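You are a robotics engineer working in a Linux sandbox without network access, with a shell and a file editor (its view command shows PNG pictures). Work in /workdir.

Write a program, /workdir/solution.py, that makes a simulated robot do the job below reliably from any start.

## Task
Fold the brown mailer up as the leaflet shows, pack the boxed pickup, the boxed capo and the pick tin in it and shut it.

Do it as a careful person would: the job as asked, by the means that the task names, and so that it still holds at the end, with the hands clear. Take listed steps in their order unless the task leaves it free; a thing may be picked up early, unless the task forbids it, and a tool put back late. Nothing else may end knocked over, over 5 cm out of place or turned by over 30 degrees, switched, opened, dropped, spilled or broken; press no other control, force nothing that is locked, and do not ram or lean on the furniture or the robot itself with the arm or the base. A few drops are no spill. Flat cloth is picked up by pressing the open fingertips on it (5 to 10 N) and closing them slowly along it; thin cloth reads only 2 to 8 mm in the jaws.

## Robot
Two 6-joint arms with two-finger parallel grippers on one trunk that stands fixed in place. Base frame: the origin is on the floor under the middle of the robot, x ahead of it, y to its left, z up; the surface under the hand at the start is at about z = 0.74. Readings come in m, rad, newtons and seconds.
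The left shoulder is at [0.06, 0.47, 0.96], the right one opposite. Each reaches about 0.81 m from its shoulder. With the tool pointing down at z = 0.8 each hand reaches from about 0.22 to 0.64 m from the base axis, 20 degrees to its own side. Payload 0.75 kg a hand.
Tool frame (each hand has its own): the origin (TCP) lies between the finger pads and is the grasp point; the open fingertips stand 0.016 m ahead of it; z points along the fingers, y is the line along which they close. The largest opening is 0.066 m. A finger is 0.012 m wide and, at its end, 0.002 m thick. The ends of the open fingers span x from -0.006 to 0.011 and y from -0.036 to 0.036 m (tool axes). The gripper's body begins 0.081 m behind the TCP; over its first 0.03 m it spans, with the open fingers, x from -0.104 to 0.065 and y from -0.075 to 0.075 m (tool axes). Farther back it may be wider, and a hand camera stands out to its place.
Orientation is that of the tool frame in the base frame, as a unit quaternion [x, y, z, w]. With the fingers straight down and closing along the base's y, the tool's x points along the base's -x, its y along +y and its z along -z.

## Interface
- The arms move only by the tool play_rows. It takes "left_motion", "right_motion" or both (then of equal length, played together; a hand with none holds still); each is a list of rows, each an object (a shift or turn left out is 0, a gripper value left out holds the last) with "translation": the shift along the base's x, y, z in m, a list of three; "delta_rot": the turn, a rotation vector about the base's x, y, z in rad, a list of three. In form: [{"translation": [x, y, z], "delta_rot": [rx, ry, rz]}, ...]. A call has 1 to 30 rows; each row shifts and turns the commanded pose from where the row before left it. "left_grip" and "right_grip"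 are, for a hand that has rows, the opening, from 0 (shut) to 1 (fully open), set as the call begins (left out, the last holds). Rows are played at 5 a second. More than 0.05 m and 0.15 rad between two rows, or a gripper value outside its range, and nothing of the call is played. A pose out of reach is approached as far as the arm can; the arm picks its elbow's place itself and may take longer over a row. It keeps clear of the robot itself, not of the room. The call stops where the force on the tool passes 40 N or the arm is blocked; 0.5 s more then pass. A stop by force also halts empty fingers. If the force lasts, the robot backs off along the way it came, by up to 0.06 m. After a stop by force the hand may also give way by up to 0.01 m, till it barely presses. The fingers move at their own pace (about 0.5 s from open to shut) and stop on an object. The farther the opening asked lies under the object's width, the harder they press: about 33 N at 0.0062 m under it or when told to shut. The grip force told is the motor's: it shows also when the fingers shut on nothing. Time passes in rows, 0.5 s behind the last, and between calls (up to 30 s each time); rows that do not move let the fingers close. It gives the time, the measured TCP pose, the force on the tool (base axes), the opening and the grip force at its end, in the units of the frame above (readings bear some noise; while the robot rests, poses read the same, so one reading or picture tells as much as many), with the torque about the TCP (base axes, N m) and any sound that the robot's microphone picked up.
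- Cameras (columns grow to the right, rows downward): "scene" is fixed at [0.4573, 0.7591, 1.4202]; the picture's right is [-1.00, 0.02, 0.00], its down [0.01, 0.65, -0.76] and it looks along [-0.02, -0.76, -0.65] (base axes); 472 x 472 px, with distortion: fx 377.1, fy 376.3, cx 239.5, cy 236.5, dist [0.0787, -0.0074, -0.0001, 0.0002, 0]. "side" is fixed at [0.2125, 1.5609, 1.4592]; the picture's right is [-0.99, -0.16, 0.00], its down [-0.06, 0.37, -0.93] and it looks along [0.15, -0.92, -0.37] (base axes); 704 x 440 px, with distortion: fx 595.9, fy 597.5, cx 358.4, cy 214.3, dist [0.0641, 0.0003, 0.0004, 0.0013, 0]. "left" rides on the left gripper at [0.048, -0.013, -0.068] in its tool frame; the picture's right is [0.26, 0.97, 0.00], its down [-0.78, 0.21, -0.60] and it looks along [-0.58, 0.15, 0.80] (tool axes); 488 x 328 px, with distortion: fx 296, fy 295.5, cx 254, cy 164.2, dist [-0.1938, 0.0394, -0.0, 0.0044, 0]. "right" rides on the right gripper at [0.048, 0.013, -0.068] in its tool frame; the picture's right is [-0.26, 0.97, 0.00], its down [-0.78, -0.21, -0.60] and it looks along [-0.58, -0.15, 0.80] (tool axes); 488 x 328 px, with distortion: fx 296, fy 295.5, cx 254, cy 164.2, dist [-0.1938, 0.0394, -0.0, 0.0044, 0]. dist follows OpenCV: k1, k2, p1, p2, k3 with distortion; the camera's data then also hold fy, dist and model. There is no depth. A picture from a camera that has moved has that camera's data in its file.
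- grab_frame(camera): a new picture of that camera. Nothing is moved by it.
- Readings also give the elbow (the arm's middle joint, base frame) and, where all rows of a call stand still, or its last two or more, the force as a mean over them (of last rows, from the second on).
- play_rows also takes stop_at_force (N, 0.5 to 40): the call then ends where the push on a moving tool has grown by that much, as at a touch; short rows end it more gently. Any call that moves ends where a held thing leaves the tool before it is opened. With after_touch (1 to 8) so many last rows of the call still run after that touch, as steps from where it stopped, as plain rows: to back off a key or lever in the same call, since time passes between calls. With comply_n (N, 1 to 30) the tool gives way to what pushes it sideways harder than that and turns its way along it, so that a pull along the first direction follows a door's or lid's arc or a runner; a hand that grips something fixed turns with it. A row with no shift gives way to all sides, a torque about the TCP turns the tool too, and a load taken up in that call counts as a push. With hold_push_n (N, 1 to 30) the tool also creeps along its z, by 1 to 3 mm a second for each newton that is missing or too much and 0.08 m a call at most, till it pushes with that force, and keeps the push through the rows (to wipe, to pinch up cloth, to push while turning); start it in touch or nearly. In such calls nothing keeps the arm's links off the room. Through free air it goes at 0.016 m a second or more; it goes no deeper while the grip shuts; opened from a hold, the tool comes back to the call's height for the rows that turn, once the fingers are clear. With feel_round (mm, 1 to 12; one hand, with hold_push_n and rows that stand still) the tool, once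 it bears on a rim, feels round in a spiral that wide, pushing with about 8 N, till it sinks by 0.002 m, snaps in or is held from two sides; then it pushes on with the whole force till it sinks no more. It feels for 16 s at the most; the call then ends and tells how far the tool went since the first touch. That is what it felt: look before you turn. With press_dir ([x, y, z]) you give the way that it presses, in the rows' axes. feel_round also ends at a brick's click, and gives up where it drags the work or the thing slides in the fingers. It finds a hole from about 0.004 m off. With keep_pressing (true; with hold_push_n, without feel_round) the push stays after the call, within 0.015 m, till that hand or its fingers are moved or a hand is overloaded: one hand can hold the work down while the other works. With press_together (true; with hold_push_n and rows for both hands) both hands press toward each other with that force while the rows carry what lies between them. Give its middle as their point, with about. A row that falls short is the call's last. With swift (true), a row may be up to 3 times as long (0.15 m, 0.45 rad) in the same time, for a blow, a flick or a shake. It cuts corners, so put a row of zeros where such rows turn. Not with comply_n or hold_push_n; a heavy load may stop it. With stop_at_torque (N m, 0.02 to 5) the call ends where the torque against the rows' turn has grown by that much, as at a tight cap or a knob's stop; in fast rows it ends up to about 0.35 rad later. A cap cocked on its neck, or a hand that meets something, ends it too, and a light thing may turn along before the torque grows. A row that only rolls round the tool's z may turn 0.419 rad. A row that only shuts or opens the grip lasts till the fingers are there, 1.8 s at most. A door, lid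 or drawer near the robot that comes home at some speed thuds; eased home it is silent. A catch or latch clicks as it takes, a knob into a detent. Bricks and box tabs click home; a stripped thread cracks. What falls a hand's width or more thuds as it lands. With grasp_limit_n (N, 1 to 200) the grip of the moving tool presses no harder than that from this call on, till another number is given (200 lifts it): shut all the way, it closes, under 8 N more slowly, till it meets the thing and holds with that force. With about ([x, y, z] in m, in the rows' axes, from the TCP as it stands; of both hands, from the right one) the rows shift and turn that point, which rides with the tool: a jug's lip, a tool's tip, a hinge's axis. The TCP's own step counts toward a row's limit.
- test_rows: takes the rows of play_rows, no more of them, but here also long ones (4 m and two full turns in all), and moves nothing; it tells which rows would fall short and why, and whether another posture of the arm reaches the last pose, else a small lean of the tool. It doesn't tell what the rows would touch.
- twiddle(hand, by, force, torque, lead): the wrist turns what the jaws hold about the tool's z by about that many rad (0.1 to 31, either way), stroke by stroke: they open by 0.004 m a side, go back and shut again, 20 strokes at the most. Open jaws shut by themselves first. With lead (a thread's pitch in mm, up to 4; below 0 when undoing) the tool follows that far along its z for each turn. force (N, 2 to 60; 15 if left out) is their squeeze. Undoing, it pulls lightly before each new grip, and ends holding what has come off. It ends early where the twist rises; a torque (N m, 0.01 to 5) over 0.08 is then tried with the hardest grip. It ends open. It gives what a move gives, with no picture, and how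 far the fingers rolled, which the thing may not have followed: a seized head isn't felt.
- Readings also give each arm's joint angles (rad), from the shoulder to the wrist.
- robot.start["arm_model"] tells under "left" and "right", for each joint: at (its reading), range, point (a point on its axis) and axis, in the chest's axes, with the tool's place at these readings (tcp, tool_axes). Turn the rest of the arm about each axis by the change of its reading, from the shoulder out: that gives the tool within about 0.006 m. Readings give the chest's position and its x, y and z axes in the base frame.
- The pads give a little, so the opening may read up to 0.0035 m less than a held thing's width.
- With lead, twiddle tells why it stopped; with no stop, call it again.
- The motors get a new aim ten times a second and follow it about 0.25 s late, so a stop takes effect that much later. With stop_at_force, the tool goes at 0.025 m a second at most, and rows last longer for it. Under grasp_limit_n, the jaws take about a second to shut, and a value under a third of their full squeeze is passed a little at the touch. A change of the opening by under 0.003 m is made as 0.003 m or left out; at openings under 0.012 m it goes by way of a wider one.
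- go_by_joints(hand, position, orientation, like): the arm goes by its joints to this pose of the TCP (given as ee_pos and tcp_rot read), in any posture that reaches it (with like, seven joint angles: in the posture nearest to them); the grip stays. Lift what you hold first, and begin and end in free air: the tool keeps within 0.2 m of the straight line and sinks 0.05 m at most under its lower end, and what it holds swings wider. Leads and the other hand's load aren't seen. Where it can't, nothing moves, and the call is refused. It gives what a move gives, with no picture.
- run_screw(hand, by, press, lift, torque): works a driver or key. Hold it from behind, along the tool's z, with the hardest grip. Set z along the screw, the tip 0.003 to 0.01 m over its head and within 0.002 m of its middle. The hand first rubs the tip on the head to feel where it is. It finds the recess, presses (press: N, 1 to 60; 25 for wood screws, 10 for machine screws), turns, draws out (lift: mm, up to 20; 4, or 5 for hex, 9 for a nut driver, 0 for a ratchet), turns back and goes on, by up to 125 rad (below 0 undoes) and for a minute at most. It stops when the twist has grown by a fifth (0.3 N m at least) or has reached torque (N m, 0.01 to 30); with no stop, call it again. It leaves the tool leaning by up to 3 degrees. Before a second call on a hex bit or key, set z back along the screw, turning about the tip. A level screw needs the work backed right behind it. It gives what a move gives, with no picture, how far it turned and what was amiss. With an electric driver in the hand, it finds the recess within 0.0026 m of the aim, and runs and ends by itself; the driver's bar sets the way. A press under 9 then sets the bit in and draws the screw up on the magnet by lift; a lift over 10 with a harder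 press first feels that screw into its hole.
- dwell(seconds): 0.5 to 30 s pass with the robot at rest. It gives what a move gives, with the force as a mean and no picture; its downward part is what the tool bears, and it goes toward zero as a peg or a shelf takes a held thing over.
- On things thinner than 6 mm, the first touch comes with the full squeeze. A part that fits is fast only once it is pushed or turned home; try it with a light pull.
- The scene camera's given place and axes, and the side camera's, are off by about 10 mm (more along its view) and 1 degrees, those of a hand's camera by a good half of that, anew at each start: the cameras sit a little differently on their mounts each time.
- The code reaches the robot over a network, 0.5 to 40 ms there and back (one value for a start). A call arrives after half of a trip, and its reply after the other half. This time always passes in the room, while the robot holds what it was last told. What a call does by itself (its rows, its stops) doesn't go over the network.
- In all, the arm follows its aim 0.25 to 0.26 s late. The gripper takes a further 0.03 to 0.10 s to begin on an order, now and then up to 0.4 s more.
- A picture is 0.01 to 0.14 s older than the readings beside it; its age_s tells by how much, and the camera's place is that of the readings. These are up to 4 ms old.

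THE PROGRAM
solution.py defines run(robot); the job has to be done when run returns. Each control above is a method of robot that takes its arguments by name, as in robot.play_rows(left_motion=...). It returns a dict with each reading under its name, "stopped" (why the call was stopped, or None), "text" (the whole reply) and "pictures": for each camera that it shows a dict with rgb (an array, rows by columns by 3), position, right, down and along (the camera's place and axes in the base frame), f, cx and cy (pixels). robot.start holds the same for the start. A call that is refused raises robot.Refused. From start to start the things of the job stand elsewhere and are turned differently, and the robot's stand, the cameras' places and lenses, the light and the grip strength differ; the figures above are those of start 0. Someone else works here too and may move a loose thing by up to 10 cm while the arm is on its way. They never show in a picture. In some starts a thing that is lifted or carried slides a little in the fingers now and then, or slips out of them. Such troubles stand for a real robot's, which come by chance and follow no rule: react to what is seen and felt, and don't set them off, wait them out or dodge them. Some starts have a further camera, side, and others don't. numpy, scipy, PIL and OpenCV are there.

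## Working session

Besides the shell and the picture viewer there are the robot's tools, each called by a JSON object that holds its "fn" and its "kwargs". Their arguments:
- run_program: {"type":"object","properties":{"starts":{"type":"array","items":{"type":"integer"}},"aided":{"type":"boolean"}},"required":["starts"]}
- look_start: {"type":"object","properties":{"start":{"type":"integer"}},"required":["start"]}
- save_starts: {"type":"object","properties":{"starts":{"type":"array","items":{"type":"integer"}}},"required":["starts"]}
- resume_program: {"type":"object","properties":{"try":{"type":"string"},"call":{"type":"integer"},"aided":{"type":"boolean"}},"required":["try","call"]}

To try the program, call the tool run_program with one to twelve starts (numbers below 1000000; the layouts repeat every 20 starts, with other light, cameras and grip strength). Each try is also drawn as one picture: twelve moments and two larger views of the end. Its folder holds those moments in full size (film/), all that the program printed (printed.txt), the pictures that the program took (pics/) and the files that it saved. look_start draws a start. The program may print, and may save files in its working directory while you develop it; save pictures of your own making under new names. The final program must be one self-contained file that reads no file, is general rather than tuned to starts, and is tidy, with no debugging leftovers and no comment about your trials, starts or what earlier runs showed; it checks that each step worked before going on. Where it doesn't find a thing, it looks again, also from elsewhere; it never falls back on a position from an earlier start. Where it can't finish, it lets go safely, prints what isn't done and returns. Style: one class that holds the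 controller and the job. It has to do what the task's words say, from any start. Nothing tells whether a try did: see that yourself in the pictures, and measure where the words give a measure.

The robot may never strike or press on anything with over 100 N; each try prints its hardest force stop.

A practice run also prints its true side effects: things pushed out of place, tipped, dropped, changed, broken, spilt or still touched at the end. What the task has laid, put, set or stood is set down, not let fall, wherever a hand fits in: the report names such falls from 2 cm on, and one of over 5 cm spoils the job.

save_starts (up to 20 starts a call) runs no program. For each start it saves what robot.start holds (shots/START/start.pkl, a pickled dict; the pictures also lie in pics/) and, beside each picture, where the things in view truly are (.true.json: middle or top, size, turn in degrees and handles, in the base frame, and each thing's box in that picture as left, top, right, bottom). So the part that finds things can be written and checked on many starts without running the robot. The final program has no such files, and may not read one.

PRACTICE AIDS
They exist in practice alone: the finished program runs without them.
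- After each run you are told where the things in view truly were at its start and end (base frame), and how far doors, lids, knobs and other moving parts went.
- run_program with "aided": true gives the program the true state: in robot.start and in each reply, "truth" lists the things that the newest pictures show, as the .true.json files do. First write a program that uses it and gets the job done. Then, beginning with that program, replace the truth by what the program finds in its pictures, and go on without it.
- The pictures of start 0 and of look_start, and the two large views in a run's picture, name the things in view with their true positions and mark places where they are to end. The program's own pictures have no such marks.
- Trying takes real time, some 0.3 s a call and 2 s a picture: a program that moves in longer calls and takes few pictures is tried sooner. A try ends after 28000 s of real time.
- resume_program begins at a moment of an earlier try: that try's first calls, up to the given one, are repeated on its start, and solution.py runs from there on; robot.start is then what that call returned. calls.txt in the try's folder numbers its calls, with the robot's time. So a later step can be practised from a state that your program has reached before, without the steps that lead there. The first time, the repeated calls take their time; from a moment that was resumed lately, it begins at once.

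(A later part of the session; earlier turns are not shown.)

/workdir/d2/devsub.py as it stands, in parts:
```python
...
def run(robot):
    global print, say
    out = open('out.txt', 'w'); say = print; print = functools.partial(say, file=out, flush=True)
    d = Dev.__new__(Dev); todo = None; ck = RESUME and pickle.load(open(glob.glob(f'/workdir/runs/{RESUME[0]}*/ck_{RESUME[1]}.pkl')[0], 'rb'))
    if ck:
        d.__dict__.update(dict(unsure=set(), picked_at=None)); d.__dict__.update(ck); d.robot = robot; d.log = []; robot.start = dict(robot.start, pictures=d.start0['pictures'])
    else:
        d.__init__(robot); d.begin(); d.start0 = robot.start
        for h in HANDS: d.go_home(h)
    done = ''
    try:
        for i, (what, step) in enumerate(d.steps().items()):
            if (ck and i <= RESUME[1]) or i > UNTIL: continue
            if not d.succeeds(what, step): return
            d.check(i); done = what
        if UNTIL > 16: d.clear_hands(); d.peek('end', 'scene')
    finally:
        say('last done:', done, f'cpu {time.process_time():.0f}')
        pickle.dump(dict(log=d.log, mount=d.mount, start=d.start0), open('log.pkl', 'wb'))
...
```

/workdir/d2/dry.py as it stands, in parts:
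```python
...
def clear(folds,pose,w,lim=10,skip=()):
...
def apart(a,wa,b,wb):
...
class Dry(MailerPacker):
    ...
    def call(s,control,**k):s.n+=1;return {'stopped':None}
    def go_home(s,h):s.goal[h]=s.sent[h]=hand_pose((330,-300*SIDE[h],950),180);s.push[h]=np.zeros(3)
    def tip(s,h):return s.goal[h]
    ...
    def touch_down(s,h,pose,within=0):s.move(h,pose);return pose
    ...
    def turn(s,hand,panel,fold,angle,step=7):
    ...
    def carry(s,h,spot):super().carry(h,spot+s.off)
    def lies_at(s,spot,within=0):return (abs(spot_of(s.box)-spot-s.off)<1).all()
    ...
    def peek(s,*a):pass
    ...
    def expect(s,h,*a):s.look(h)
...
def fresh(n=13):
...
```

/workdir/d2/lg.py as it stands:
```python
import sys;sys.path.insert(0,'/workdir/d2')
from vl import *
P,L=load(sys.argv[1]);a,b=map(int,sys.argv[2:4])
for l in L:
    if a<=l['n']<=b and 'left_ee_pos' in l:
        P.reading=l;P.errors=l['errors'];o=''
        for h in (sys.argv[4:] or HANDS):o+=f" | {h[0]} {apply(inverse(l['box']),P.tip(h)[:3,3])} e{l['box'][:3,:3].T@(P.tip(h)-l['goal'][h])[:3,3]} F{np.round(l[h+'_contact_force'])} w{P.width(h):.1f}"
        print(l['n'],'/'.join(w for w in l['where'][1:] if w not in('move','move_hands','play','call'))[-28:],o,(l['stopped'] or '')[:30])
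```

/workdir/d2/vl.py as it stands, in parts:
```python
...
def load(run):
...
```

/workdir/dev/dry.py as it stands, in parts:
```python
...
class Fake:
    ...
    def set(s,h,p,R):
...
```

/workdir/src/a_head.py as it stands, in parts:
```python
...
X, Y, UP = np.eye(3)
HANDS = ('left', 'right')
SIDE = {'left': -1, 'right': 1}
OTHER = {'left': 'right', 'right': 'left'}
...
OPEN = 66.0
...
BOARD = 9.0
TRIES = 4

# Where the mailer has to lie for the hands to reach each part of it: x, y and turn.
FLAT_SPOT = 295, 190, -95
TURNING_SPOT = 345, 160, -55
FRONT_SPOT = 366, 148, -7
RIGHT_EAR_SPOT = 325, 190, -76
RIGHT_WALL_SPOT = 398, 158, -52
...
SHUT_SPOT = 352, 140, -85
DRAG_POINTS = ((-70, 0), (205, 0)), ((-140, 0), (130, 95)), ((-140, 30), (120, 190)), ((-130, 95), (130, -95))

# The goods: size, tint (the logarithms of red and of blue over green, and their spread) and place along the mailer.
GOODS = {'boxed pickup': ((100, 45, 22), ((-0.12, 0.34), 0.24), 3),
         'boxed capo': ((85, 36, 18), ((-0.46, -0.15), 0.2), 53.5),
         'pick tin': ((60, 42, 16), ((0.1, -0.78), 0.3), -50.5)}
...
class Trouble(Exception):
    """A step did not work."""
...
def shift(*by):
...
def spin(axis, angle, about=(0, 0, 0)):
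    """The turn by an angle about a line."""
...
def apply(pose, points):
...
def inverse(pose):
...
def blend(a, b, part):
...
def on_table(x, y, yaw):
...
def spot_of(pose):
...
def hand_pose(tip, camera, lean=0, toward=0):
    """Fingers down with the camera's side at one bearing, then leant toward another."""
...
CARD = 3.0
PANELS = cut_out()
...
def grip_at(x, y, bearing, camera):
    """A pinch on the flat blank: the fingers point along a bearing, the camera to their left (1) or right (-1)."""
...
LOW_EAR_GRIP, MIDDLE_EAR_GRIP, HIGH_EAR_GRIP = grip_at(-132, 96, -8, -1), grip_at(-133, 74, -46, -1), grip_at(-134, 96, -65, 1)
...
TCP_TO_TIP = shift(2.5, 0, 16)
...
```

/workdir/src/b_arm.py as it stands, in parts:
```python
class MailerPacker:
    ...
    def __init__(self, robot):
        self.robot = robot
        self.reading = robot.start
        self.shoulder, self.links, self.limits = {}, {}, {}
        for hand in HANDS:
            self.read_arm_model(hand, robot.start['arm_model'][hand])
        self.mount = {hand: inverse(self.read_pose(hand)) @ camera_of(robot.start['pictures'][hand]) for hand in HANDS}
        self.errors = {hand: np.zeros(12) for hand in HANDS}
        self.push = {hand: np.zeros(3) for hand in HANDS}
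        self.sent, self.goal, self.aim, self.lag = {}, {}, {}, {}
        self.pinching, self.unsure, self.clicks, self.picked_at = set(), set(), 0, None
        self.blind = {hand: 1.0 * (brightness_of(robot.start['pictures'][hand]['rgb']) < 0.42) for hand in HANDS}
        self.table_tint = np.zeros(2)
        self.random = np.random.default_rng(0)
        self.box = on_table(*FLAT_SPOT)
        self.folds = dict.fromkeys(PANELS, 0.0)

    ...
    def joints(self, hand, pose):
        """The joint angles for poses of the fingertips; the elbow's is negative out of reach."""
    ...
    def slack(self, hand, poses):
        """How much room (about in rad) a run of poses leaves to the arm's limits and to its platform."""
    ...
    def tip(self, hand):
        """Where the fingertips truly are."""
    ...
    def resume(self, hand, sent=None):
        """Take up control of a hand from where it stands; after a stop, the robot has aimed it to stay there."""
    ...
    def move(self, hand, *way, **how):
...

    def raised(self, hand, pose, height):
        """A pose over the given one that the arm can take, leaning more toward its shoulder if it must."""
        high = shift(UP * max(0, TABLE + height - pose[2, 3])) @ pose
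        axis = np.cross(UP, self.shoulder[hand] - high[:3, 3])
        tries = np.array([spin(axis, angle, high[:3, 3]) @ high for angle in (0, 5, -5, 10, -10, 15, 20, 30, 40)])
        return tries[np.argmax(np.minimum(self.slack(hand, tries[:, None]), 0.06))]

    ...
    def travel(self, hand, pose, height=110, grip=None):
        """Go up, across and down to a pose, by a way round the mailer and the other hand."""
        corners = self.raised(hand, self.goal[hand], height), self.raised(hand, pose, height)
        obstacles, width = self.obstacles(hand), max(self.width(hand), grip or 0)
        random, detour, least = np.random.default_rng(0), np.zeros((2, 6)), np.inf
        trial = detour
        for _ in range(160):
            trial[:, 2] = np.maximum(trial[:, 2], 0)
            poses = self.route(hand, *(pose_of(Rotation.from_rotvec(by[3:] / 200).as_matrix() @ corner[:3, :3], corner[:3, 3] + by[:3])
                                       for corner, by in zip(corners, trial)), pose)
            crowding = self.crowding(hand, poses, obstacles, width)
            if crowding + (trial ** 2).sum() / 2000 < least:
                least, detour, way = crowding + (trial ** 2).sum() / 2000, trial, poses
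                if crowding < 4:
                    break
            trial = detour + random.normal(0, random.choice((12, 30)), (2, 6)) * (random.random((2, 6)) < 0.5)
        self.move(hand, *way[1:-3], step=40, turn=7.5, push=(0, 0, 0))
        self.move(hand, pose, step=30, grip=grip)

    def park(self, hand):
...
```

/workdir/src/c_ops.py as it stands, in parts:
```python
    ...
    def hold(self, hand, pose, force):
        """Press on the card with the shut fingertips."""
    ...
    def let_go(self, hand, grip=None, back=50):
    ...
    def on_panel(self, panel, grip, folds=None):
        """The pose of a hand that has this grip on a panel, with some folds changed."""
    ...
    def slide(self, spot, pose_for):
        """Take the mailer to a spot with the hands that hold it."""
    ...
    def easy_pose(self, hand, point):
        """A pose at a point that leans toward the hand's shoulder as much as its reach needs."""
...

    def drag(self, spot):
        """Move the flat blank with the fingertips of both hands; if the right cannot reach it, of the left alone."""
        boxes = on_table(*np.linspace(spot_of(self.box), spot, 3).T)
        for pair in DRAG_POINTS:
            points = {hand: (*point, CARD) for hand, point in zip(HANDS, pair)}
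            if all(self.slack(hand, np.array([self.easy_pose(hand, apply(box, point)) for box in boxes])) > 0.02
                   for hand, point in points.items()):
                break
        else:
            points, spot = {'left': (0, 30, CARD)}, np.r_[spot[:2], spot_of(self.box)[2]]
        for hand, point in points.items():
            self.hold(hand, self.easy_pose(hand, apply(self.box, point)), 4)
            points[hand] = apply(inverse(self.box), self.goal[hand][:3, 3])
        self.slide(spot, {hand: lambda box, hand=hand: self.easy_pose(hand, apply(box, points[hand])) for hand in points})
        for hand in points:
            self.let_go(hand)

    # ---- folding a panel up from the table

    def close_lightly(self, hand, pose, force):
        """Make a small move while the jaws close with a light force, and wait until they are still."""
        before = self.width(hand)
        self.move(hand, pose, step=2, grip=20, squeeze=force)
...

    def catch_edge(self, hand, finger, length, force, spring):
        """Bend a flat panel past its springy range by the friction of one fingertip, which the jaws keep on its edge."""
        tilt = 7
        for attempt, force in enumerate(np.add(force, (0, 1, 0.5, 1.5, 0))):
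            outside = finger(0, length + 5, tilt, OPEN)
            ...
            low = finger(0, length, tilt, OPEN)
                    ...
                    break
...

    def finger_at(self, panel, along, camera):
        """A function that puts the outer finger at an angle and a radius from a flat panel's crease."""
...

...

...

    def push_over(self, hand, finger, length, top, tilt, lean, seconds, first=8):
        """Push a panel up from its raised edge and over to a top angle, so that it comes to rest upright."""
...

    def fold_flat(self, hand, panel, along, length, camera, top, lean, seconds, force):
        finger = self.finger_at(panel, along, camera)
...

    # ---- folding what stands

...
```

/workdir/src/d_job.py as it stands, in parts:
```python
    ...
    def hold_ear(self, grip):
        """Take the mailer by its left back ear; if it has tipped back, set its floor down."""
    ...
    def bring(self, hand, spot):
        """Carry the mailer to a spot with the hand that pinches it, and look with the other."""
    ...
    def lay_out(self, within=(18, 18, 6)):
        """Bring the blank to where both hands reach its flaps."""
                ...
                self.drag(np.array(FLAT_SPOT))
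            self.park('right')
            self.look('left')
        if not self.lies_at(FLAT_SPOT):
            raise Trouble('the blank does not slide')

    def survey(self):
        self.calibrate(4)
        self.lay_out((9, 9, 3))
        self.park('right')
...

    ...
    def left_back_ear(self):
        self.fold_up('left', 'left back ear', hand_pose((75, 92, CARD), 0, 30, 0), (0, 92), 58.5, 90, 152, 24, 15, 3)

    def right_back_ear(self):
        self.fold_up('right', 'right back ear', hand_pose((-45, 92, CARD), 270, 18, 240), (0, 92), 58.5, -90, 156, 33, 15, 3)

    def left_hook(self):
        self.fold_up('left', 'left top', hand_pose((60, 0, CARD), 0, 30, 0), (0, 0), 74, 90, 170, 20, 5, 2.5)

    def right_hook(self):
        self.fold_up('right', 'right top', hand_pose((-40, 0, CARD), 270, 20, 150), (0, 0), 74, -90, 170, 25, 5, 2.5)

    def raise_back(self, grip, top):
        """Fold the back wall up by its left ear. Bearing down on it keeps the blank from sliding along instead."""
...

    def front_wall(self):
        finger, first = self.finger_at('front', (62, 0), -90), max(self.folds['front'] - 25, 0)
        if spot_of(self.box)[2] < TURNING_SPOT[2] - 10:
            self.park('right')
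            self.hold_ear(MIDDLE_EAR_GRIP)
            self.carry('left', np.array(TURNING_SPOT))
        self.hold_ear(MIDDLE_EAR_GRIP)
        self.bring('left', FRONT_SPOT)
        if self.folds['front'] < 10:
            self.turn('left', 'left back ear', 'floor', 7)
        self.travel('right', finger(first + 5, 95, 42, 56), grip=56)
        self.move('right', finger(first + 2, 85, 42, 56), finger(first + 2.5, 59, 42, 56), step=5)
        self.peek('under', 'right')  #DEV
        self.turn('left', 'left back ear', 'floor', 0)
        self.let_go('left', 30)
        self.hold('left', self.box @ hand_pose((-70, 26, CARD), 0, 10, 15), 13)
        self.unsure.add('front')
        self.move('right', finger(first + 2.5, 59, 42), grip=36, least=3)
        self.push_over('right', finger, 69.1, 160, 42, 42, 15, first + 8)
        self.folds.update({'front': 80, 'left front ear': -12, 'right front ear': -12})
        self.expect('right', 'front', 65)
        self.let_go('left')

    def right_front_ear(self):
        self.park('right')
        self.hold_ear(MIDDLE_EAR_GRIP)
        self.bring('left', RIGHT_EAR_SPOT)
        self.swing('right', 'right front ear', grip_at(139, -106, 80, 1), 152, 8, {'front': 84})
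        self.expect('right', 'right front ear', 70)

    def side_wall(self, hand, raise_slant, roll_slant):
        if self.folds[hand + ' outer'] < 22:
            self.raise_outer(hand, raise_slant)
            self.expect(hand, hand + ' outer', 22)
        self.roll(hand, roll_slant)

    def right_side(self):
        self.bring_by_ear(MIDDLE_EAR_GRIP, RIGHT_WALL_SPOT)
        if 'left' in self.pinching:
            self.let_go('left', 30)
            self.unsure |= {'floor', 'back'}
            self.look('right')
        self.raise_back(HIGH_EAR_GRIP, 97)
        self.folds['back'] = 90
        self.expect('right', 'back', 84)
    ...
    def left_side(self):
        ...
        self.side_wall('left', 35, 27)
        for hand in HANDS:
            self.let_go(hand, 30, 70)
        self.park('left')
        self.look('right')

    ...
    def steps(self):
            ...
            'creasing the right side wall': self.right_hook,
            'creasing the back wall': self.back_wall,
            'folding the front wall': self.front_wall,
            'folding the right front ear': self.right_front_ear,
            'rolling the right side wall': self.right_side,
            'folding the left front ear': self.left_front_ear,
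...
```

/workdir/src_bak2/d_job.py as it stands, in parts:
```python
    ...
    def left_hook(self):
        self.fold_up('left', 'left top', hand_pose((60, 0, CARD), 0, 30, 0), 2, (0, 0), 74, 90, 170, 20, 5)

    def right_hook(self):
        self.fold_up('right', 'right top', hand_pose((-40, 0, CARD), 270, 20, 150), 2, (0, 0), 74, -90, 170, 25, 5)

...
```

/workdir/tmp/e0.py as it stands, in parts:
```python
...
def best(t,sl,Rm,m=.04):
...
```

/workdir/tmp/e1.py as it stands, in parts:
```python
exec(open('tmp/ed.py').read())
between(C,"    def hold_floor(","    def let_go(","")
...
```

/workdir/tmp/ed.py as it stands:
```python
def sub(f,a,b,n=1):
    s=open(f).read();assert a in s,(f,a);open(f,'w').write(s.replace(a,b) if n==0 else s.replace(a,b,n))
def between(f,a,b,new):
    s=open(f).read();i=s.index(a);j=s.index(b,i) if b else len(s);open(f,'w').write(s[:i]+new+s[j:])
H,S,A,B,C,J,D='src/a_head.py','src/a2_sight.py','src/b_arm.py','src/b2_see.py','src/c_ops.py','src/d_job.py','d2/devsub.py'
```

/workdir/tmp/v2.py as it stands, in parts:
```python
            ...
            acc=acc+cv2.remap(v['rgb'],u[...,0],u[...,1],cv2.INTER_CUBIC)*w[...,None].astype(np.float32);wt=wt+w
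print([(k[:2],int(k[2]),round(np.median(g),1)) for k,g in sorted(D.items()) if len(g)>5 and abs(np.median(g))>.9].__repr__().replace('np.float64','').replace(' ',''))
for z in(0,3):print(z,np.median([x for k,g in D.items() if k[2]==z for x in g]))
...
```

```bash
cd /workdir; cat > tmp/er.py <<'E'
import sys;sys.path.insert(0,'/workdir/d2')
from vl import *
P,L=load(sys.argv[1]);h=sys.argv[2];o=[]
for i,l in enumerate(L):
    if 'left_ee_pos' in l and l['control']=='play_rows' and l['where'][-4:-3]==['move'] and ('park' in l['where'] or 'view' in l['where']) and 'ee' and (l['goal'][h]!=L[i-1]['goal'][h]).any() and L[i+1]['where'][-5:]!=l['where'][-5:]+['x']:
        P.reading=l;P.errors=l['errors'];e=(P.tip(h)-l['goal'][h])[:3,3]
        if (L[i+1]['goal'][h]==l['goal'][h]).all():o.append(f"{l['n']}:{e[0]:.0f},{e[1]:.0f},{e[2]:.0f}")
    if l.get('stopped'):o.append(f"{l['n']}STOP")
print(' '.join(o))
E
for s in 133 107 104; do for h in right left; do echo $s $h; python3 tmp/er.py 067_start$s $h | cut -c1-900; done; done; grep -v "look [lr]1 .* d[89]\.\|d1[0-9]\." runs/065_start133/out.txt | sed -n '/CHECK 4/,$p' | cut -c1-140 | head -30
```

```text
133 right
446STOP 980STOP 1032STOP
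133 left
446STOP 980STOP 1032STOP
107 right
290STOP 390STOP
107 left
290STOP 390STOP
104 right

104 left

CHECK 4 461 t=733 [299. 186. -95.] RT=92 RBE=93 LBE=89 LI=9 LT=91
469 pinch: box[-0.  0.  0.]  w1.9 e[ 1. -3. -3.]
479 look r1 199:0.77 e[0.  0.3 0.4] d1.5 B=18(9)~2 RT=81(92)~3 RI=12(2)~4
484 look r1 175:0.98 e[1.  0.2 0.4] d1.8 F=4(0)~1 B=5(-1)~2 L=-3(5)~3 RT=80(92)~3 RI=12(2)~4
499 up: box[1. 5. 1.] F=35 w37.0 e[ 4. -9. -9.]
501 top: box[3. 8. 2.] F=143 RFE=-16 LFE=-16 w36.6 e[ 9. -6.  6.]
504 free: box[3. 8. 2.] F=79 RFE=-12 LFE=-12 w35.9 e[-3. -2. -3.]
510 look r1 166:0.94 e[-2.  -1.7 -0. ] d1.5 F=79(79)~0 RT=81(92)~3 RI=13(1)~4
CHECK 5 511 t=836 [363. 151.  -6.] F=79 RFE=-12 RT=92 LFE=-12 RBE=92 LBE=89 LI=9 LT=91
519 pinch: box[1. 2. 0.] LBE=92 w1.9 e[ 0.  1. -2.]
529 LOST right 1 [-30.6 -11.2   2.6]
533 LOST right 1 [-29.6 -11.2   2.6]
537 LOST right 1 [-29.6 -11.2   2.6]
541 LOST right 1 [-29.6 -11.2   2.6]
545 LOST right 1 [-29.6 -11.2   2.6]
549 LOST right 1 [-29.6 -11.2   1.6]
TROUBLE 6 549 the mailer is not to be seen ['right_front_ear', 'bring', 'look']
552 trouble: box[  4. -31.   2.] tilt9 LFE=-9 L=5 T=3 w1.9 e[ 0.  1. -2.] w65.9 e[ 1. -0. -1.]
563 LOST left 1 [-29.6 -11.2   1.6]
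567 look l1 273:0.75 e[0.6 0.5 0.9] d1.5 B=42(-0)~5 RT=81(90)~4 RI=12(1)~4
575 pinch: box[-0.  1.  0.] L=0 T=1 w1.9 e[ 1. -1. -2.]
585 look r1 194:0.78 e[ 1.5 -0.5 -0.4] d1.4 B=42(5)~5 RT=79(90)~3 RI=11(1)~3
591 pinch: box[-1. -2.  0.] tilt4 F=81 RFE=-10 B=3 LFE=-7 w1.9 e[ 4. -4. -8.]
593 top: box[2. 1. 2.] tilt5 F=70 RFE=142 w3.0 e[ 8.  7. -2.]
598 free: box[-3. -1. -1.] tilt4 F=75 RFE=84 w25.2 e[ 2. -3. -2.]
602 look r1 90:0.81 e[-6.1 -3.   2.1] d1.9 B=42(4)~3 RFE=79(84)~5 RBE=98(92)~1 RT=80(90)~3 RI=11(1)~4
608 look r2 115:0.76 e[-2.4 -1.2  0.8] d1.0 B=41(4)~3 RFE=78(84)~4 RBE=100(92)~1 RT=80(90)~3 RI=11(1)~4
616 look r1 134:0.80 e[-1.4 -0.2 -0.1] d1.2 B=41(4)~5 RBE=100(92)~5 RT=80(90)~3 RI=10(1)~4
CHECK 6 619 t=1044 [394. 156. -54.] F=75 RFE=84 B=4 RT=90 LFE=-7 RBE=92 LBE=89 LI=8 LT=90
625 pinch: box[-0.  2.  0.] tilt3  w1.9 e[-0. -1. -3.]
```

```bash
cd /workdir; python3 d2/lg.py 067_start107 288 293 | cut -c1-200; python3 d2/lg.py 067_start107 388 398 | cut -c1-200;  python3 d2/lg.py 067_start133 444 448 | cut -c1-200; python3 d2/lg.py 067_start133 977 988 | cut -c1-200; python3 - <<'E'
import pickle
for r,n in(('107',290),('107',390),('133',446)):
    print([l['stopped'] for l in pickle.load(open(f'/workdir/runs/067_start{r}/log.pkl','rb'))['log'] if l['n']==n])
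E
```

```text
288 atch_edge/close_lightly/wait  | l [-130.2   95.2   12.7] e[-4.7  3.2  2.1] F[ 2.  3. -0.] w27.3 | r [76.4 90.2  3.2] e[ 6.9 -2.6 -1. ] F[-0. -0. 21.] w0.0 
289 lat/catch_edge/close_lightly  | l [-130.2   95.2   12.8] e[-5.   3.2  0.9] F[ 1.  4. -3.] w27.1 | r [76.4 90.2  3.2] e[ 6.9 -2.6 -1. ] F[ 0. -1. 20.] w0.0 
290 lat/catch_edge/close_lightly  | l [-130.1   95.    15.1] e[-5.2  3.   0.4] F[ 2. -0.  2.] w24.3 | r [76.4 90.3  3.8] e[ 6.8 -2.5 -0.4] F[3. 6. 3.] w0.0 stopped in row 2 (left hand): 
291 lat/catch_edge/close_lightly  | l [-130.1   95.2   15.1] e[-0.   0.2  0. ] F[ 2. -1.  2.] w24.1 | r [75.6 90.5  3.3] e[ 6.  -2.3 -0.9] F[-2. -2. 24.] w0.0 
292 lat/catch_edge/close_lightly  | l [-130.1   95.2   15.1] e[-5.2  3.2  0.4] F[-7.  6.  6.] w24.1 | r [75.7 90.5  3.2] e[ 6.1 -2.3 -1. ] F[ 1.  1. 25.] w0.0 
293 atch_edge/close_lightly/wait  | l [-130.1   95.2   14.9] e[-5.2  3.2  0.2] F[-7.  7.  7.] w24.1 | r [75.7 90.6  3.2] e[ 6.1 -2.2 -1. ] F[-1.  0. 26.] w0.0 
388 ear/fold_up/fold_flat/travel  | l [-162.2   89.8  108. ] e[-0.5 -2.2 -2. ] F[-8.  2.  2.] w65.5 | r [73.  94.2  7.2] e[ 0.3 -0.4 -0.6] F[ 5. 11. 19.] w0.0 
389 ear/fold_up/fold_flat/travel  | l [-162.1   88.1   12.1] e[-0.3 -3.9 -2.1] F[-1.  0.  5.] w35.5 | r [73.  94.2  7.2] e[ 0.3 -0.4 -0.6] F[ 5. 10. 19.] w0.0 
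390 t_back_ear/fold_up/fold_flat  | l [-161.1   90.3   11.9] e[-14.   -1.7   2.9] F[2. 2. 4.] w35.2 | r [73.3 94.4  7.7] e[ 0.6 -0.2 -0. ] F[4. 5. 3.] w0.0 stopped in row 4 (left hand): 
394 clear_hands/let_go  | l [-160.6   89.1   17.5] e[ 0.5 -1.3 -2.4] F[ 9. -2. -8.] w59.2 | r [73.1 94.4  7.8] e[-0.2  0.   0.1] F[3. 4. 1.] w0.0 
395 clear_hands/let_go  | l [-177.4   90.4   54.4] e[ 0.1  0.  -2. ] F[ 1. -1. -7.] w59.2 | r [73.1 94.4  7.9] e[-0.2  0.   0.2] F[2. 5. 1.] w0.0 
396 clear_hands/let_go  | l [-177.9   90.7   54.6] e[-0.4  0.4 -1.8] F[ 2. -1. -8.] w59.2 | r [76.5 94.4  9.8] e[ 3.2  0.  -5.9] F[10. 15. -8.] w24.0 
397 clear_hands/let_go  | l [-177.9   90.9   54.9] e[-0.4  0.5 -1.5] F[ 3. -1. -7.] w59.2 | r [94.8 92.1 45.6] e[ 2.  -1.8 -5. ] F[11. 16. -5.] w24.0 
398 clear_hands/park/travel  | l [-272.2   43.   188.7] e[ 0.5 -0.6 -1.3] F[10. -1. -1.] w59.2 | r [95.1 92.1 46.1] e[ 2.3 -1.8 -4.5] F[ 7. 12. -5.] w24.0 
444 atch_edge/close_lightly/wait  | l [-216.1    1.    20.9] e[-4.   1.  -1.9] F[-0.  4.  0.] w26.6 | r [63.1  1.2  5.4] e[ 6.1  1.4 -0.6] F[-0. -0. 21.] w0.0 
445 atch_edge/close_lightly/wait  | l [-216.    1.   21.] e[-3.9  1.  -1.8] F[-0.  5. -0.] w26.3 | r [63.1  1.2  5.4] e[ 6.1  1.4 -0.6] F[-1. -2. 22.] w0.0 
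446 lat/catch_edge/close_lightly  | l [-215.2    1.3   24.2] e[-3.9  1.3 -1.7] F[-1.  0.  3.] w23.3 | r [63.2  1.2  5.9] e[ 6.2  1.4 -0.1] F[-3. -6.  3.] w0.0 stopped in row 2 (left hand): 
447 lat/catch_edge/close_lightly  | l [-215.4    1.3   24.2] e[-0.3  0.1 -0. ] F[-1.  0.  4.] w23.3 | r [63.   1.3  5.4] e[ 6.   1.5 -0.7] F[-2. -6. 27.] w0.0 
448 lat/catch_edge/close_lightly  | l [-215.     1.3   25.4] e[-3.7  1.3 -0.5] F[ 2.  4. -7.] w22.9 | r [63.   1.3  5.3] e[ 6.   1.5 -0.7] F[-3. -9. 26.] w0.0 
977 front_wall/push_over  | l [-67.9  34.2   5.1] e[2.1 8.2 0.1] F[ 1.  3. 29.] w0.0 | r [ 84.9 -17.   21.5] e[ 22.9 -12.7 -10.1] F[-13. -21.   4.] w36.3 
979 front_wall/push_over/wait  | l [-67.9  34.1   5.1] e[2.1 8.1 0.1] F[-1.  4. 27.] w0.0 | r [ 85.1 -15.2  20.7] e[ 23.1 -11.  -10.9] F[ -5. -12.   2.] w36.3 
980 front_wall/push_over  | l [-67.2  34.2   5.7] e[2.8 8.2 0.7] F[ 2. -2.  5.] w0.0 | r [ 68.9 -29.6  20.8] e[  6.9  42.6 -74.6] F[-12. -14.   3.] w35.9 stopped in row 5 (right hand):
984 clear_hands/let_go  | l [-69.1  35.5  10.6] e[-1.9  1.4 -3.2] F[ 2. -2. -8.] w24.1 | r [ 69.3 -29.   21.7] e[0.4 0.6 0.9] F[ -9. -10.   2.] w35.5 
985 clear_hands/let_go  | l [-63.   36.   49.6] e[-2.   0.5 -3.6] F[-1.  0. -8.] w24.1 | r [ 69.4 -28.8  21.9] e[0.4 0.8 1.1] F[ -7. -10.   2.] w35.5 
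986 clear_hands/let_go  | l [-62.7  36.2  50.4] e[-1.7  0.7 -2.8] F[ 0. -1. -7.] w24.1 | r [ 67.1 -31.8  21.1] e[-1.8 -2.2 -7.6] F[ 6.  8. -8.] w59.6 
987 clear_hands/let_go  | l [-62.4  36.   50.7] e[-1.3  0.5 -2.5] F[-1. -1. -8.] w24.1 | r [ 70.9 -54.7  55.5] e[ 1.8  0.7 -3.9] F[14. 17. -7.] w59.6 
988 clear_hands/park/travel  | l [-52.4 170.8 172. ] e[ -8.2 -96.  -18. ] F[ 9. -6. -0.] w24.1 | r [ 70.7 -55.1  57.4] e[ 1.5  0.3 -1.9] F[11. 11. -5.] w59.6 
['stopped in row 2 (left hand): the held thing left the tool; the commanded pose is now the measured one']
['stopped in row 4 (left hand): the force on the tool passed its limit at 40 N (the readings are from after the stop); the commanded pose is now the measured one']
['stopped in row 2 (left hand): the held thing left the tool; the commanded pose is now the measured one']
```

```bash
cd /workdir; cat > tmp/dg.py <<'E'
import sys;sys.path.insert(0,'/workdir/d2')
from vl import *
for s in sys.argv[1:]:
    P,L=load(s);print(s)
    for i,l in enumerate(L):
        if 'slide' in l['where'] and 'drag' in l['where'] and 'slide' not in L[i+1]['where']:
            j=i
            while 'slide' in L[j]['where']:j-=1
            nx=[e for e in L[i:] if 'noted' in e][0]['noted'][-1];P.reading=l;P.errors=l['errors'];o=''
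            for h in HANDS:
                if l['goal'][h][2,3]<760:o+=f" {h[0]}{apply(inverse(l['box']),l['goal'][h][:3,3])[:2].round()} e{(P.tip(h)-l['goal'][h])[:3,3].round()} Fz{l[h+'_contact_force'][2]:.0f}"
            print(' ',l['n'],spot_of(L[j]['box']).round(),'->',spot_of(l['box']).round(),'got',nx['state']['spot'].round(),o)
            if l['n']>200:break
E
python3 tmp/dg.py 067_start133 067_start104 067_start107 067_start209 067_start211; python3 tmp/dg.py 067_start202 | head -3
```

```text
067_start133
  53 [313.  37. -69.] -> [295. 190. -95.] got [293. 164. -88.]  l[-70.   0.] e[-4.  0. -1.] Fz-0 r[205.   0.] e[10. -8.  0.] Fz10
  77 [293. 164. -88.] -> [295. 190. -95.] got [296. 187. -91.]  l[-70.   0.] e[-2. -1. -0.] Fz-4 r[205.  -0.] e[ 9. -7.  0.] Fz12
  101 [296. 187. -91.] -> [295. 190. -95.] got [294. 186. -93.]  l[-70.   0.] e[-5. -0.  0.] Fz5 r[205.   0.] e[ 8. -4.  0.] Fz-0
067_start104
  54 [ 398.  328. -100.] -> [295. 190. -95.] got [344. 247. -96.]  l[-70.   0.] e[-1.  0.  0.] Fz1 r[205.   0.] e[-2. -2. -5.] Fz-7
  79 [344. 247. -96.] -> [295. 190. -95.] got [318. 210. -95.]  l[-70.   0.] e[1. 0. 0.] Fz-2 r[205.   0.] e[-0. -2. -2.] Fz-5
  104 [318. 210. -95.] -> [295. 190. -95.] got [304. 195. -95.]  l[-70.   0.] e[3. 3. 0.] Fz1 r[205.   0.] e[ 1. -1. -1.] Fz-4
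  130 [304. 195. -95.] -> [295. 190. -95.] got [301. 195. -95.]  l[-70.   0.] e[1. 2. 0.] Fz-1 r[205.   0.] e[ 2. -1.  0.] Fz-2
067_start107
  51 [287. 178. -77.] -> [295. 190. -95.] got [297. 184. -86.]  l[-70.   0.] e[-5. -2. -0.] Fz13 r[205.  -0.] e[ 4. -6. -0.] Fz-3
  73 [297. 184. -86.] -> [295. 190. -95.] got [295. 186. -89.]  l[-70.   0.] e[-4. -0. -0.] Fz5 r[205.   0.] e[ 4. -4. -0.] Fz-3
  95 [295. 186. -89.] -> [295. 190. -95.] got [296. 187. -91.]  l[-70.   0.] e[-5. -2.  0.] Fz9 r[205.   0.] e[ 4. -4.  0.] Fz-2
  117 [296. 187. -91.] -> [295. 190. -95.] got [296. 189. -92.]  l[-70.  -0.] e[-6. -0.  0.] Fz11 r[205.   0.] e[ 5. -5.  0.] Fz-3
067_start209
  56 [ 284.   55. -123.] -> [295. 190. -95.] got [ 311.  183. -101.]  l[-140.   -0.] e[-2.  1. -0.] Fz0 r[130.  95.] e[ 5. -3.  3.] Fz12
  79 [ 311.  183. -101.] -> [295. 190. -95.] got [303. 190. -97.]  l[-140.    0.] e[ 0. -0. -0.] Fz-2 r[130.  95.] e[ 3. -5.  0.] Fz11
067_start211
  54 [ 322.  238. -106.] -> [295. 190. -95.] got [ 304.  201. -100.]  l[-140.    0.] e[0. 2. 0.] Fz-2 r[130.  95.] e[-3.  1. -1.] Fz-4
  76 [ 304.  201. -100.] -> [295. 190. -95.] got [297. 193. -98.]  l[-140.    0.] e[-0.  4.  0.] Fz-1 r[130.  95.] e[-4.  1. -0.] Fz-4
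067_start202
  47 [285. 114. -57.] -> [295. 190. -57.] got [288. 151. -58.]  l[-0. 30.] e[-4. -4. -0.] Fz1
  62 [288. 151. -58.] -> [295. 190. -58.] got [287. 162. -59.]  l[ 0. 30.] e[-4. -5.  0.] Fz0
```

```bash
cd /workdir; cat > tmp/e2.py <<'E'
exec(open('tmp/ed.py').read())
# resync after stops
sub(A,"self.pinching, self.unsure, self.clicks, self.picked_at = set(), set(), 0, None","self.pinching, self.adrift, self.unsure = set(), set(), set()\n        self.clicks, self.picked_at = 0, None")
sub(A,"                for hand in HANDS:\n                    self.resume(hand)\n","                for hand in HANDS:\n                    self.resume(hand)\n                    self.adrift.add(hand)\n")
between(A,"    def go_home(","    def raised(",'''    def anchor(self, hand, pose, **how):
        """Send a pose outright, so that it is known exactly what the robot aims at."""
        tcp = pose @ inverse(TCP_TO_TIP)
        self.call('go_by_joints', hand=hand, position=(tcp[:3, 3] / 1000).tolist(),
                  orientation=Rotation.from_matrix(tcp[:3, :3]).as_quat().tolist(), **how)
        self.resume(hand, pose)
        self.adrift.discard(hand)

    def go_home(self, hand):
        self.anchor(hand, hand_pose((330, -300 * SIDE[hand], 950), 180))

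''')
sub(A,"        self.move(hand, pose, step=30, grip=grip)\n","""        if hand in self.adrift and not self.pinching and not self.push[OTHER[hand]].any() and self.slack(hand, self.sent[hand][None]) > 0.05:
            self.anchor(hand, self.sent[hand], like=list(self.reading[hand + '_joint angles']))
        self.move(hand, pose, step=30, grip=grip)
""")
# drag
between(H,"DRAG_POINTS =","\n\n# The goods","DRAG_POINTS = [(x, y, 3) for y, half in ((-25, 210), (30, 210), (95, 130), (190, 120)) for x in np.linspace(-half, half, 7)]")
between(C,"    def drag(","    # ---- folding a panel up",'''    def drag(self, spot):
        """Move the flat blank with the fingertips of both hands, set wide apart; or with those of one, if only one reaches it."""
        ways = np.swapaxes(apply(on_table(*np.linspace(spot_of(self.box), spot, 3).T), DRAG_POINTS), 0, 1)
        reached = {hand: [way for way in ways if way[:, 0].min() > 238
                          and self.slack(hand, np.array([self.easy_pose(hand, point) for point in way])) > 0.06] for hand in HANDS}
        pairs = [dict(zip(HANDS, pair)) for pair in itertools.product(*reached.values()) if (pair[0] - pair[1])[:, 1].min() > 170]
        choices = pairs or [{hand: way} for hand in HANDS for way in reached[hand]]
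        if not choices:
            raise Trouble('the blank is out of reach')
        middle, points = apply(self.box, (0, 50, 0)), {}
        chosen = min(choices, key=lambda choice: np.linalg.norm(np.mean([way[0] for way in choice.values()], 0) - middle)
                     + abs(np.ptp([way[0, 1] for way in choice.values()]) - 280))
        for hand, way in chosen.items():
            self.hold(hand, self.easy_pose(hand, way[0]), 7)
            points[hand] = apply(inverse(self.box), self.goal[hand][:3, 3])
        for hand, way in chosen.items():
            self.move(hand, push=3 * (way[1] - way[0]) / max(np.linalg.norm(way[1] - way[0]), 6) - 7 * UP)
        self.slide(spot, {hand: lambda box, hand=hand: self.easy_pose(hand, apply(box, points[hand])) for hand in points})
        for hand in points:
            self.let_go(hand)

''')
# catch
between(C,"    def catch_edge(","    def finger_at(",'''    def catch_edge(self, hand, finger, length, enough):
        """Bend a flat panel past its springy range by the friction of one fingertip, which the jaws keep on its edge."""
        tilt = 7
        for attempt, force in enumerate((3.5, 4, 3)):
            outside = finger(0, length + 5, tilt, OPEN)
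            self.travel(hand, shift(9 * UP) @ outside, height=15 if attempt else 90, grip=OPEN)
            self.box = shift(UP * (self.touch_down(hand, outside) - outside)[2, 3]) @ self.box
            low = finger(0, length, tilt, OPEN)
            for rise in np.arange(-1.5, 4.5, 0.8):
                self.close_lightly(hand, shift(rise * UP) @ low, force)
            width, lift = self.width(hand), 0
            off = self.goal[hand] @ inverse(finger(3, length, tilt, width))
            for angle in np.arange(5.5, enough + 9, 2.5):
                before = self.width(hand)
                self.close_lightly(hand, shift(lift * UP) @ off @ finger(angle, length, tilt + max(0, angle - 20) / 3, width), force)
                lift = 0.6 * (self.goal[hand] - self.tip(hand))[2, 3] + 0.4 * lift
                self.line.append(f'{angle:.0f}:{self.now.get(self.watch, 0):.0f}/{self.width(hand):.0f}/{self.reading[hand + "_gripper_force"]:.0f}')  #DEV
                if self.width(hand) < (before - 2 if angle > enough else 24):
                    break
            self.move(hand, grip=OPEN, least=2)
            self.move(hand, finger(angle, length + 10, 15, OPEN), finger(10, length + 10, 15, OPEN), step=10)
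            self.peek('caught', hand)  #DEV
            if angle > enough:
                return
        raise Trouble('the edge did not come up')

''')
between(C,"    def fold_flat(","    # ---- folding what stands",'''    def fold_flat(self, hand, panel, along, length, camera, top, lean, seconds):
        finger = self.finger_at(panel, along, camera)
        tilt, first = 8 if 'top' in panel else 24, np.clip(self.folds[panel] - 10, 0, 45)
        self.unsure.add(panel)
        if self.folds[panel] < 7:
            self.catch_edge(hand, finger, length, 37 if 'top' in panel else 22)
            self.move(hand, finger(5, length + 20, tilt), grip=36, step=8)
        else:
            self.travel(hand, finger(first + 5, length + 20, tilt), grip=36)
        self.move(hand, finger(first + 1.5, length + 5, tilt), step=4)
        self.push_over(hand, finger, length, top, tilt, lean, seconds, first + 8)
        self.folds[panel] = 96 if 'top' in panel else 91

''')
sub(J,"152, 24, 15, 3)","153, 24, 15)");sub(J,"156, 33, 15, 3)","155, 33, 15)");sub(J,"170, 20, 5, 2.5)","170, 20, 5)");sub(J,"170, 25, 5, 2.5)","170, 25, 5)")
sub(J,"self.lay_out((9, 9, 3))","self.lay_out((11, 11, 4))")
between(J,"    def raise_back(","    def right_front_ear(",'''    def front_wall(self):
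        """Lift the blank by its ear for a finger to go under the front wall; then hold the floor down and fold."""
        finger, first = self.finger_at('front', (40, 0), -90), np.clip(self.folds['front'] - 15, 0, 35)
        self.park('right')
        self.hold_ear(LOW_EAR_GRIP)
        if spot_of(self.box)[2] < TURNING_SPOT[2] - 10:
            self.carry('left', np.array(TURNING_SPOT))
        self.bring('left', FRONT_SPOT)
        resting = self.goal['left']
        lifted = resting if first else self.box @ spin(X, -5.5, (0, 210, 0)) @ inverse(self.box) @ resting
        self.move('left', lifted, step=4)
        self.travel('right', finger(first + 7, 95, 54, 56), grip=56)
        self.move('right', finger(first + 4, 85, 54, 56), finger(first + 4.5, 56, 54, 56), step=5)
        self.peek('under', 'right')  #DEV
        self.move('left', blend(resting, lifted, 0.4), least=2)
        self.let_go('left', 30)
        self.hold('left', self.box @ hand_pose((40, 28, CARD), 180, 40, 100), 15)
        self.peek('held', 'right')  #DEV
        self.unsure.add('front')
        self.move('right', finger(first + 5, 58, 42), grip=36, least=4)
        self.push_over('right', finger, 69.1, 162, 42, 42, 15, first + 10)
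        self.folds.update({'front': 80, 'left front ear': -12, 'right front ear': -12})
        self.expect('right', 'front', 68)
        self.let_go('left')

    def raise_back(self, top):
        """Fold the back wall up by its pinched ear. Bearing down on it keeps the floor on the table."""
        self.move('left', push=-7 * UP, least=2)
        self.turn('left', 'left back ear', 'back', top, step=4)
        self.peek('back up', 'left')  #DEV

    def back_wall(self):
        """Crease the back wall, while the right fingertips stand before the front wall to keep the mailer from sliding."""
        self.park('right')
        self.hold_ear(MIDDLE_EAR_GRIP)
        if not self.lies_at(FRONT_SPOT):
            self.bring('left', FRONT_SPOT)
        stop = self.box @ hand_pose((BX, -66, 6), BC, 42, BT)
        self.travel('right', stop @ shift(0, 0, -35), grip=0)
        self.move('right', stop, step=8)
        self.raise_back(BTOP)
        self.let_go('right')
        self.expect('right', 'back', 70)
        self.move('left', push=(0, 0, 0), least=2)
        self.turn('left', 'left back ear', 'back', 46)

''')
sub(J,"        self.raise_back(HIGH_EAR_GRIP, 97)\n","        self.hold_ear(HIGH_EAR_GRIP)\n        self.raise_back(97)\n")
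sub(J,"            'creasing the back wall': self.back_wall,\n            'folding the front wall': self.front_wall,\n","            'folding the front wall': self.front_wall,\n            'creasing the back wall': self.back_wall,\n")
sub(J,"        self.park('right')\n        self.hold_ear(MIDDLE_EAR_GRIP)\n        self.bring('left', RIGHT_EAR_SPOT)","        self.park('right')\n        self.hold_ear(MIDDLE_EAR_GRIP)\n        self.bring('left', RIGHT_EAR_SPOT)")
sub(H,"TRIES = 4\n","TRIES = 4\nBX, BC, BT, BTOP = -20, 0, -70, 86\n")
sub(D,"dict(unsure=set(), picked_at=None)","dict(unsure=set(), picked_at=None, adrift=set())")
E
python3 tmp/e2.py; cat > tmp/h6.py <<'E'
import sys;sys.path.insert(0,'/workdir/d2')
from dry import *
d=fresh();base={'left back ear':91,'right back ear':91,'left top':96,'right top':96,'front':80,'left front ear':-12,'right front ear':-12}
def at(spot,g,B):
    d.box=on_table(*spot);d.folds.update(dict.fromkeys(PANELS,0));d.folds.update(base);return np.array([d.on_panel('left back ear',g,{'back':b}) for b in B])
for G in ((-133,74,-46,-1),(-134,78,-56,-1),(-134,78,-56,1),(-134,84,-60,-1),(-134,84,-60,1),(-134,84,-65,1),(-132,96,-52,1),(-134,96,-65,1)):
    g=grip_at(*G);B=np.linspace(0,88,9);P=at(FRONT_SPOT,g,B);cl={}
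    for b,p in zip(B,P):
        for k,v in clear({**d.folds,'back':b},inverse(d.box)@p,2 if b else 46,25).items():
            if k not in('f+:LBE','f-:LBE','f+:B','f-:B'):cl[k]=min(v,cl.get(k,99))
    s=[d.slack('left',P),d.slack('left',(P[0]@shift(0,0,-40))[None])]+[d.slack('left',at(sp,g,[46])) for sp in (RIGHT_EAR_SPOT,RIGHT_WALL_SPOT,TURNING_SPOT)]+[d.slack('left',at(RIGHT_WALL_SPOT,g,[46,70,97]))]
    print(G,np.round(s,2).tolist(),cl)
    P=at(FRONT_SPOT,g,B);best=[]
    for x in (-80,-50,-20,10):
      for c in (0,180,-90,90):
        for t in (-110,-90,-70,-50):
            st=d.box@hand_pose((x,-66,6),c,42,t);sl=d.slack('right',np.array([st,st@shift(0,0,-35)]))
            if sl>.04:
                c2=clear(d.folds,inverse(d.box)@st,0,15);c2={k:v for k,v in c2.items() if k[0]!='f'}
                if not c2:best.append((min(apart(p,2,st,0)[0] for p in P[5:]),x,c,t,round(sl,2)))
    print('    ',[max([b for b in best if b[1]==x],default=None) for x in (-80,-50,-20,10)])
E
python3 tmp/h6.py | sed 's/np.float64//g'
```

```text
(-133, 74, -46, -1) [-0.03, 0.12, 0.44, 0.57, 0.33, 0.18] {'house:table': 23, 'house:L': 20, 'house:LW': 21, 'cam:F': 0, 'cam:LFE': 0, 'rail:LI': 0}
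     [(3, -80, 180, -50, (0.22)), (10, -50, -90, -70, (0.26)), (16, -20, 180, -90, (0.23)), (35, 10, 180, -70, (0.22))]
(-134, 78, -56, -1) [-0.02, 0.12, 0.52, 0.64, 0.4, 0.22] {'house:table': -3, 'house:L': 0, 'house:T': 5, 'house:LW': 0, 'cam:F': 0, 'cam:LFE': 2, 'rail:LI': 9}
     [(5, -80, 180, -50, (0.22)), (22, -50, -90, -50, (0.18)), (39, -20, -90, -70, (0.27)), (47, 10, -90, -70, (0.22))]
(-134, 78, -56, 1) [-0.02, 0.13, 0.29, 0.44, 0.29, -0.0] {'rail:LI': 6, 'house:F': 9, 'house:LFE': 11}
     [(1, -80, 180, -50, (0.22)), (2, -50, 0, -50, (0.19)), (7, -20, 180, -70, (0.27)), (36, 10, 180, -70, (0.22))]
(-134, 84, -60, -1) [-0.02, 0.12, 0.58, 0.68, 0.45, 0.24] {'house:table': -14, 'house:L': 0, 'house:T': 0, 'house:LW': 0, 'cam:F': 9, 'cam:LFE': 9, 'rail:LI': 19}
     [(13, -80, 180, -90, (0.06)), (20, -50, -90, -50, (0.18)), (36, -20, -90, -70, (0.27)), (44, 10, -90, -70, (0.22))]
(-134, 84, -60, 1) [-0.02, 0.12, 0.34, 0.5, 0.34, 0.0] {'cam:L': 22, 'cam:LW': 23, 'house:F': 18, 'house:LFE': 21, 'rail:LI': 17}
     [(2, -80, 180, -50, (0.22)), (3, -50, 180, -70, (0.31)), (9, -20, 180, -70, (0.27)), (37, 10, 180, -70, (0.22))]
(-134, 84, -65, 1) [-0.02, 0.07, 0.39, 0.54, 0.38, 0.02] {'cam:table': 16, 'cam:L': 13, 'cam:LW': 14, 'house:F': 25, 'rail:LI': 22}
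     [(2, -80, 180, -50, (0.22)), (2, -50, 180, -70, (0.31)), (10, -20, 180, -70, (0.27)), (38, 10, 180, -70, (0.22))]
(-132, 96, -52, 1) [-0.02, 0.13, 0.31, 0.47, 0.31, -0.01] {'house:F': 18, 'house:LFE': 19, 'rail:LI': 19}
     [(1, -80, 180, -90, (0.06)), (2, -50, 180, -70, (0.31)), (8, -20, 180, -70, (0.27)), (36, 10, 180, -70, (0.22))]
(-134, 96, -65, 1) [0.01, 0.08, 0.43, 0.58, 0.42, 0.02] {'cam:table': 16, 'cam:L': 13, 'cam:LW': 14}
     [(2, -80, 180, -90, (0.06)), (2, -50, 0, -70, (0.06)), (9, -20, 180, -70, (0.27)), (39, 10, 180, -70, (0.22))]
```

```bash
cd /workdir; cat > tmp/h7.py <<'E'
exec(open('tmp/h6.py').read().split('for G in')[0])
for G in ((-134,80,-56,1),(-134,84,-60,1)):
    g=grip_at(*G)
    for spot in (FRONT_SPOT,np.add(FRONT_SPOT,(0,0,-10)),np.add(FRONT_SPOT,(0,-15,-10))):
        print(G,spot,[round(d.slack('left',at(spot,g,[b])),2) for b in (0,40,60,70,80,88)],d.joints('left',at(spot,g,[84]))[0])
    for top in (50,58,66):
      P=at(FRONT_SPOT,g,np.linspace(30,top,3));best=[]
      for x in (-85,-65):
       for c in (0,180,-90,90):
        for t in (-110,-90,-70,-50):
          for lean in (42,52):
            st=d.box@hand_pose((x,-66,6),c,lean,t);sl=d.slack('right',np.array([st,st@shift(0,0,-35)]))
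            if sl>.08:
                c2=clear(d.folds,inverse(d.box)@st,0,15);c2={k:v for k,v in c2.items() if k[0]!='f'}
                if not c2:best.append((min(apart(p,2,st,0)[0] for p in P),x,c,t,lean,round(sl,2)))
      print('    ',top,[sorted([b for b in best if b[1]==x])[-2:] for x in (-85,-65)])
print(d.limits['left'].T.round(2).tolist())
E
python3 tmp/h7.py | sed 's/np.float64//g'
```

```text
(-134, 80, -56, 1) (366, 148, -7) [(0.09), (0.08), (0.09), (0.04), (-0.01), (-0.02)] [-1.1 -0.7  1.6  0.3  1.2  0.4]
(-134, 80, -56, 1) [366 148 -17] [(0.24), (0.15), (0.09), (0.04), (-0.01), (-0.03)] [-1.1 -0.8  1.6  0.4  1.1  0.5]
(-134, 80, -56, 1) [366 133 -17] [(0.24), (0.15), (0.09), (0.04), (-0.01), (-0.03)] [-1.1 -0.8  1.6  0.4  1.1  0.5]
     50 [[(25, -85, 180, -70, 42, (0.15)), (26, -85, 180, -50, 42, (0.23))], [(34, -65, -90, -50, 42, (0.2)), (38, -65, 0, -50, 42, (0.13))]]
     58 [[(10, -85, -90, -50, 42, (0.2)), (17, -85, 180, -50, 42, (0.23))], [(26, -65, -90, -50, 42, (0.2)), (27, -65, 0, -50, 42, (0.13))]]
     66 [[(2, -85, 180, -50, 42, (0.23)), (5, -85, -90, -50, 42, (0.2))], [(5, -65, 0, -50, 42, (0.13)), (7, -65, 180, -70, 42, (0.25))]]
(-134, 84, -60, 1) (366, 148, -7) [(0.07), (0.08), (0.12), (0.07), (0.0), (-0.02)] [-1.1 -0.8  1.6  0.3  1.1  0.5]
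(-134, 84, -60, 1) [366 148 -17] [(0.22), (0.16), (0.12), (0.07), (0.0), (-0.02)] [-1.1 -0.8  1.7  0.3  1.1  0.6]
(-134, 84, -60, 1) [366 133 -17] [(0.23), (0.16), (0.12), (0.07), (0.0), (-0.02)] [-1.1 -0.8  1.6  0.3  1.1  0.6]
     50 [[(36, -85, 180, -50, 42, (0.23)), (40, -85, 180, -70, 42, (0.15))], [(45, -65, 0, -50, 42, (0.13)), (45, -65, 180, -90, 42, (0.14))]]
     58 [[(13, -85, -90, -50, 42, (0.2)), (22, -85, 180, -50, 42, (0.23))], [(32, -65, -90, -50, 42, (0.2)), (34, -65, 0, -50, 42, (0.13))]]
     66 [[(9, -85, -90, -50, 42, (0.2)), (11, -85, 180, -50, 42, (0.23))], [(14, -65, -90, -50, 42, (0.2)), (15, -65, 0, -50, 42, (0.13))]]
[[-3.05, -3.19, -0.16, -3.05, -1.83, -3.05], [3.05, -0.15, 2.91, 3.05, 2.2, 3.05]]
```

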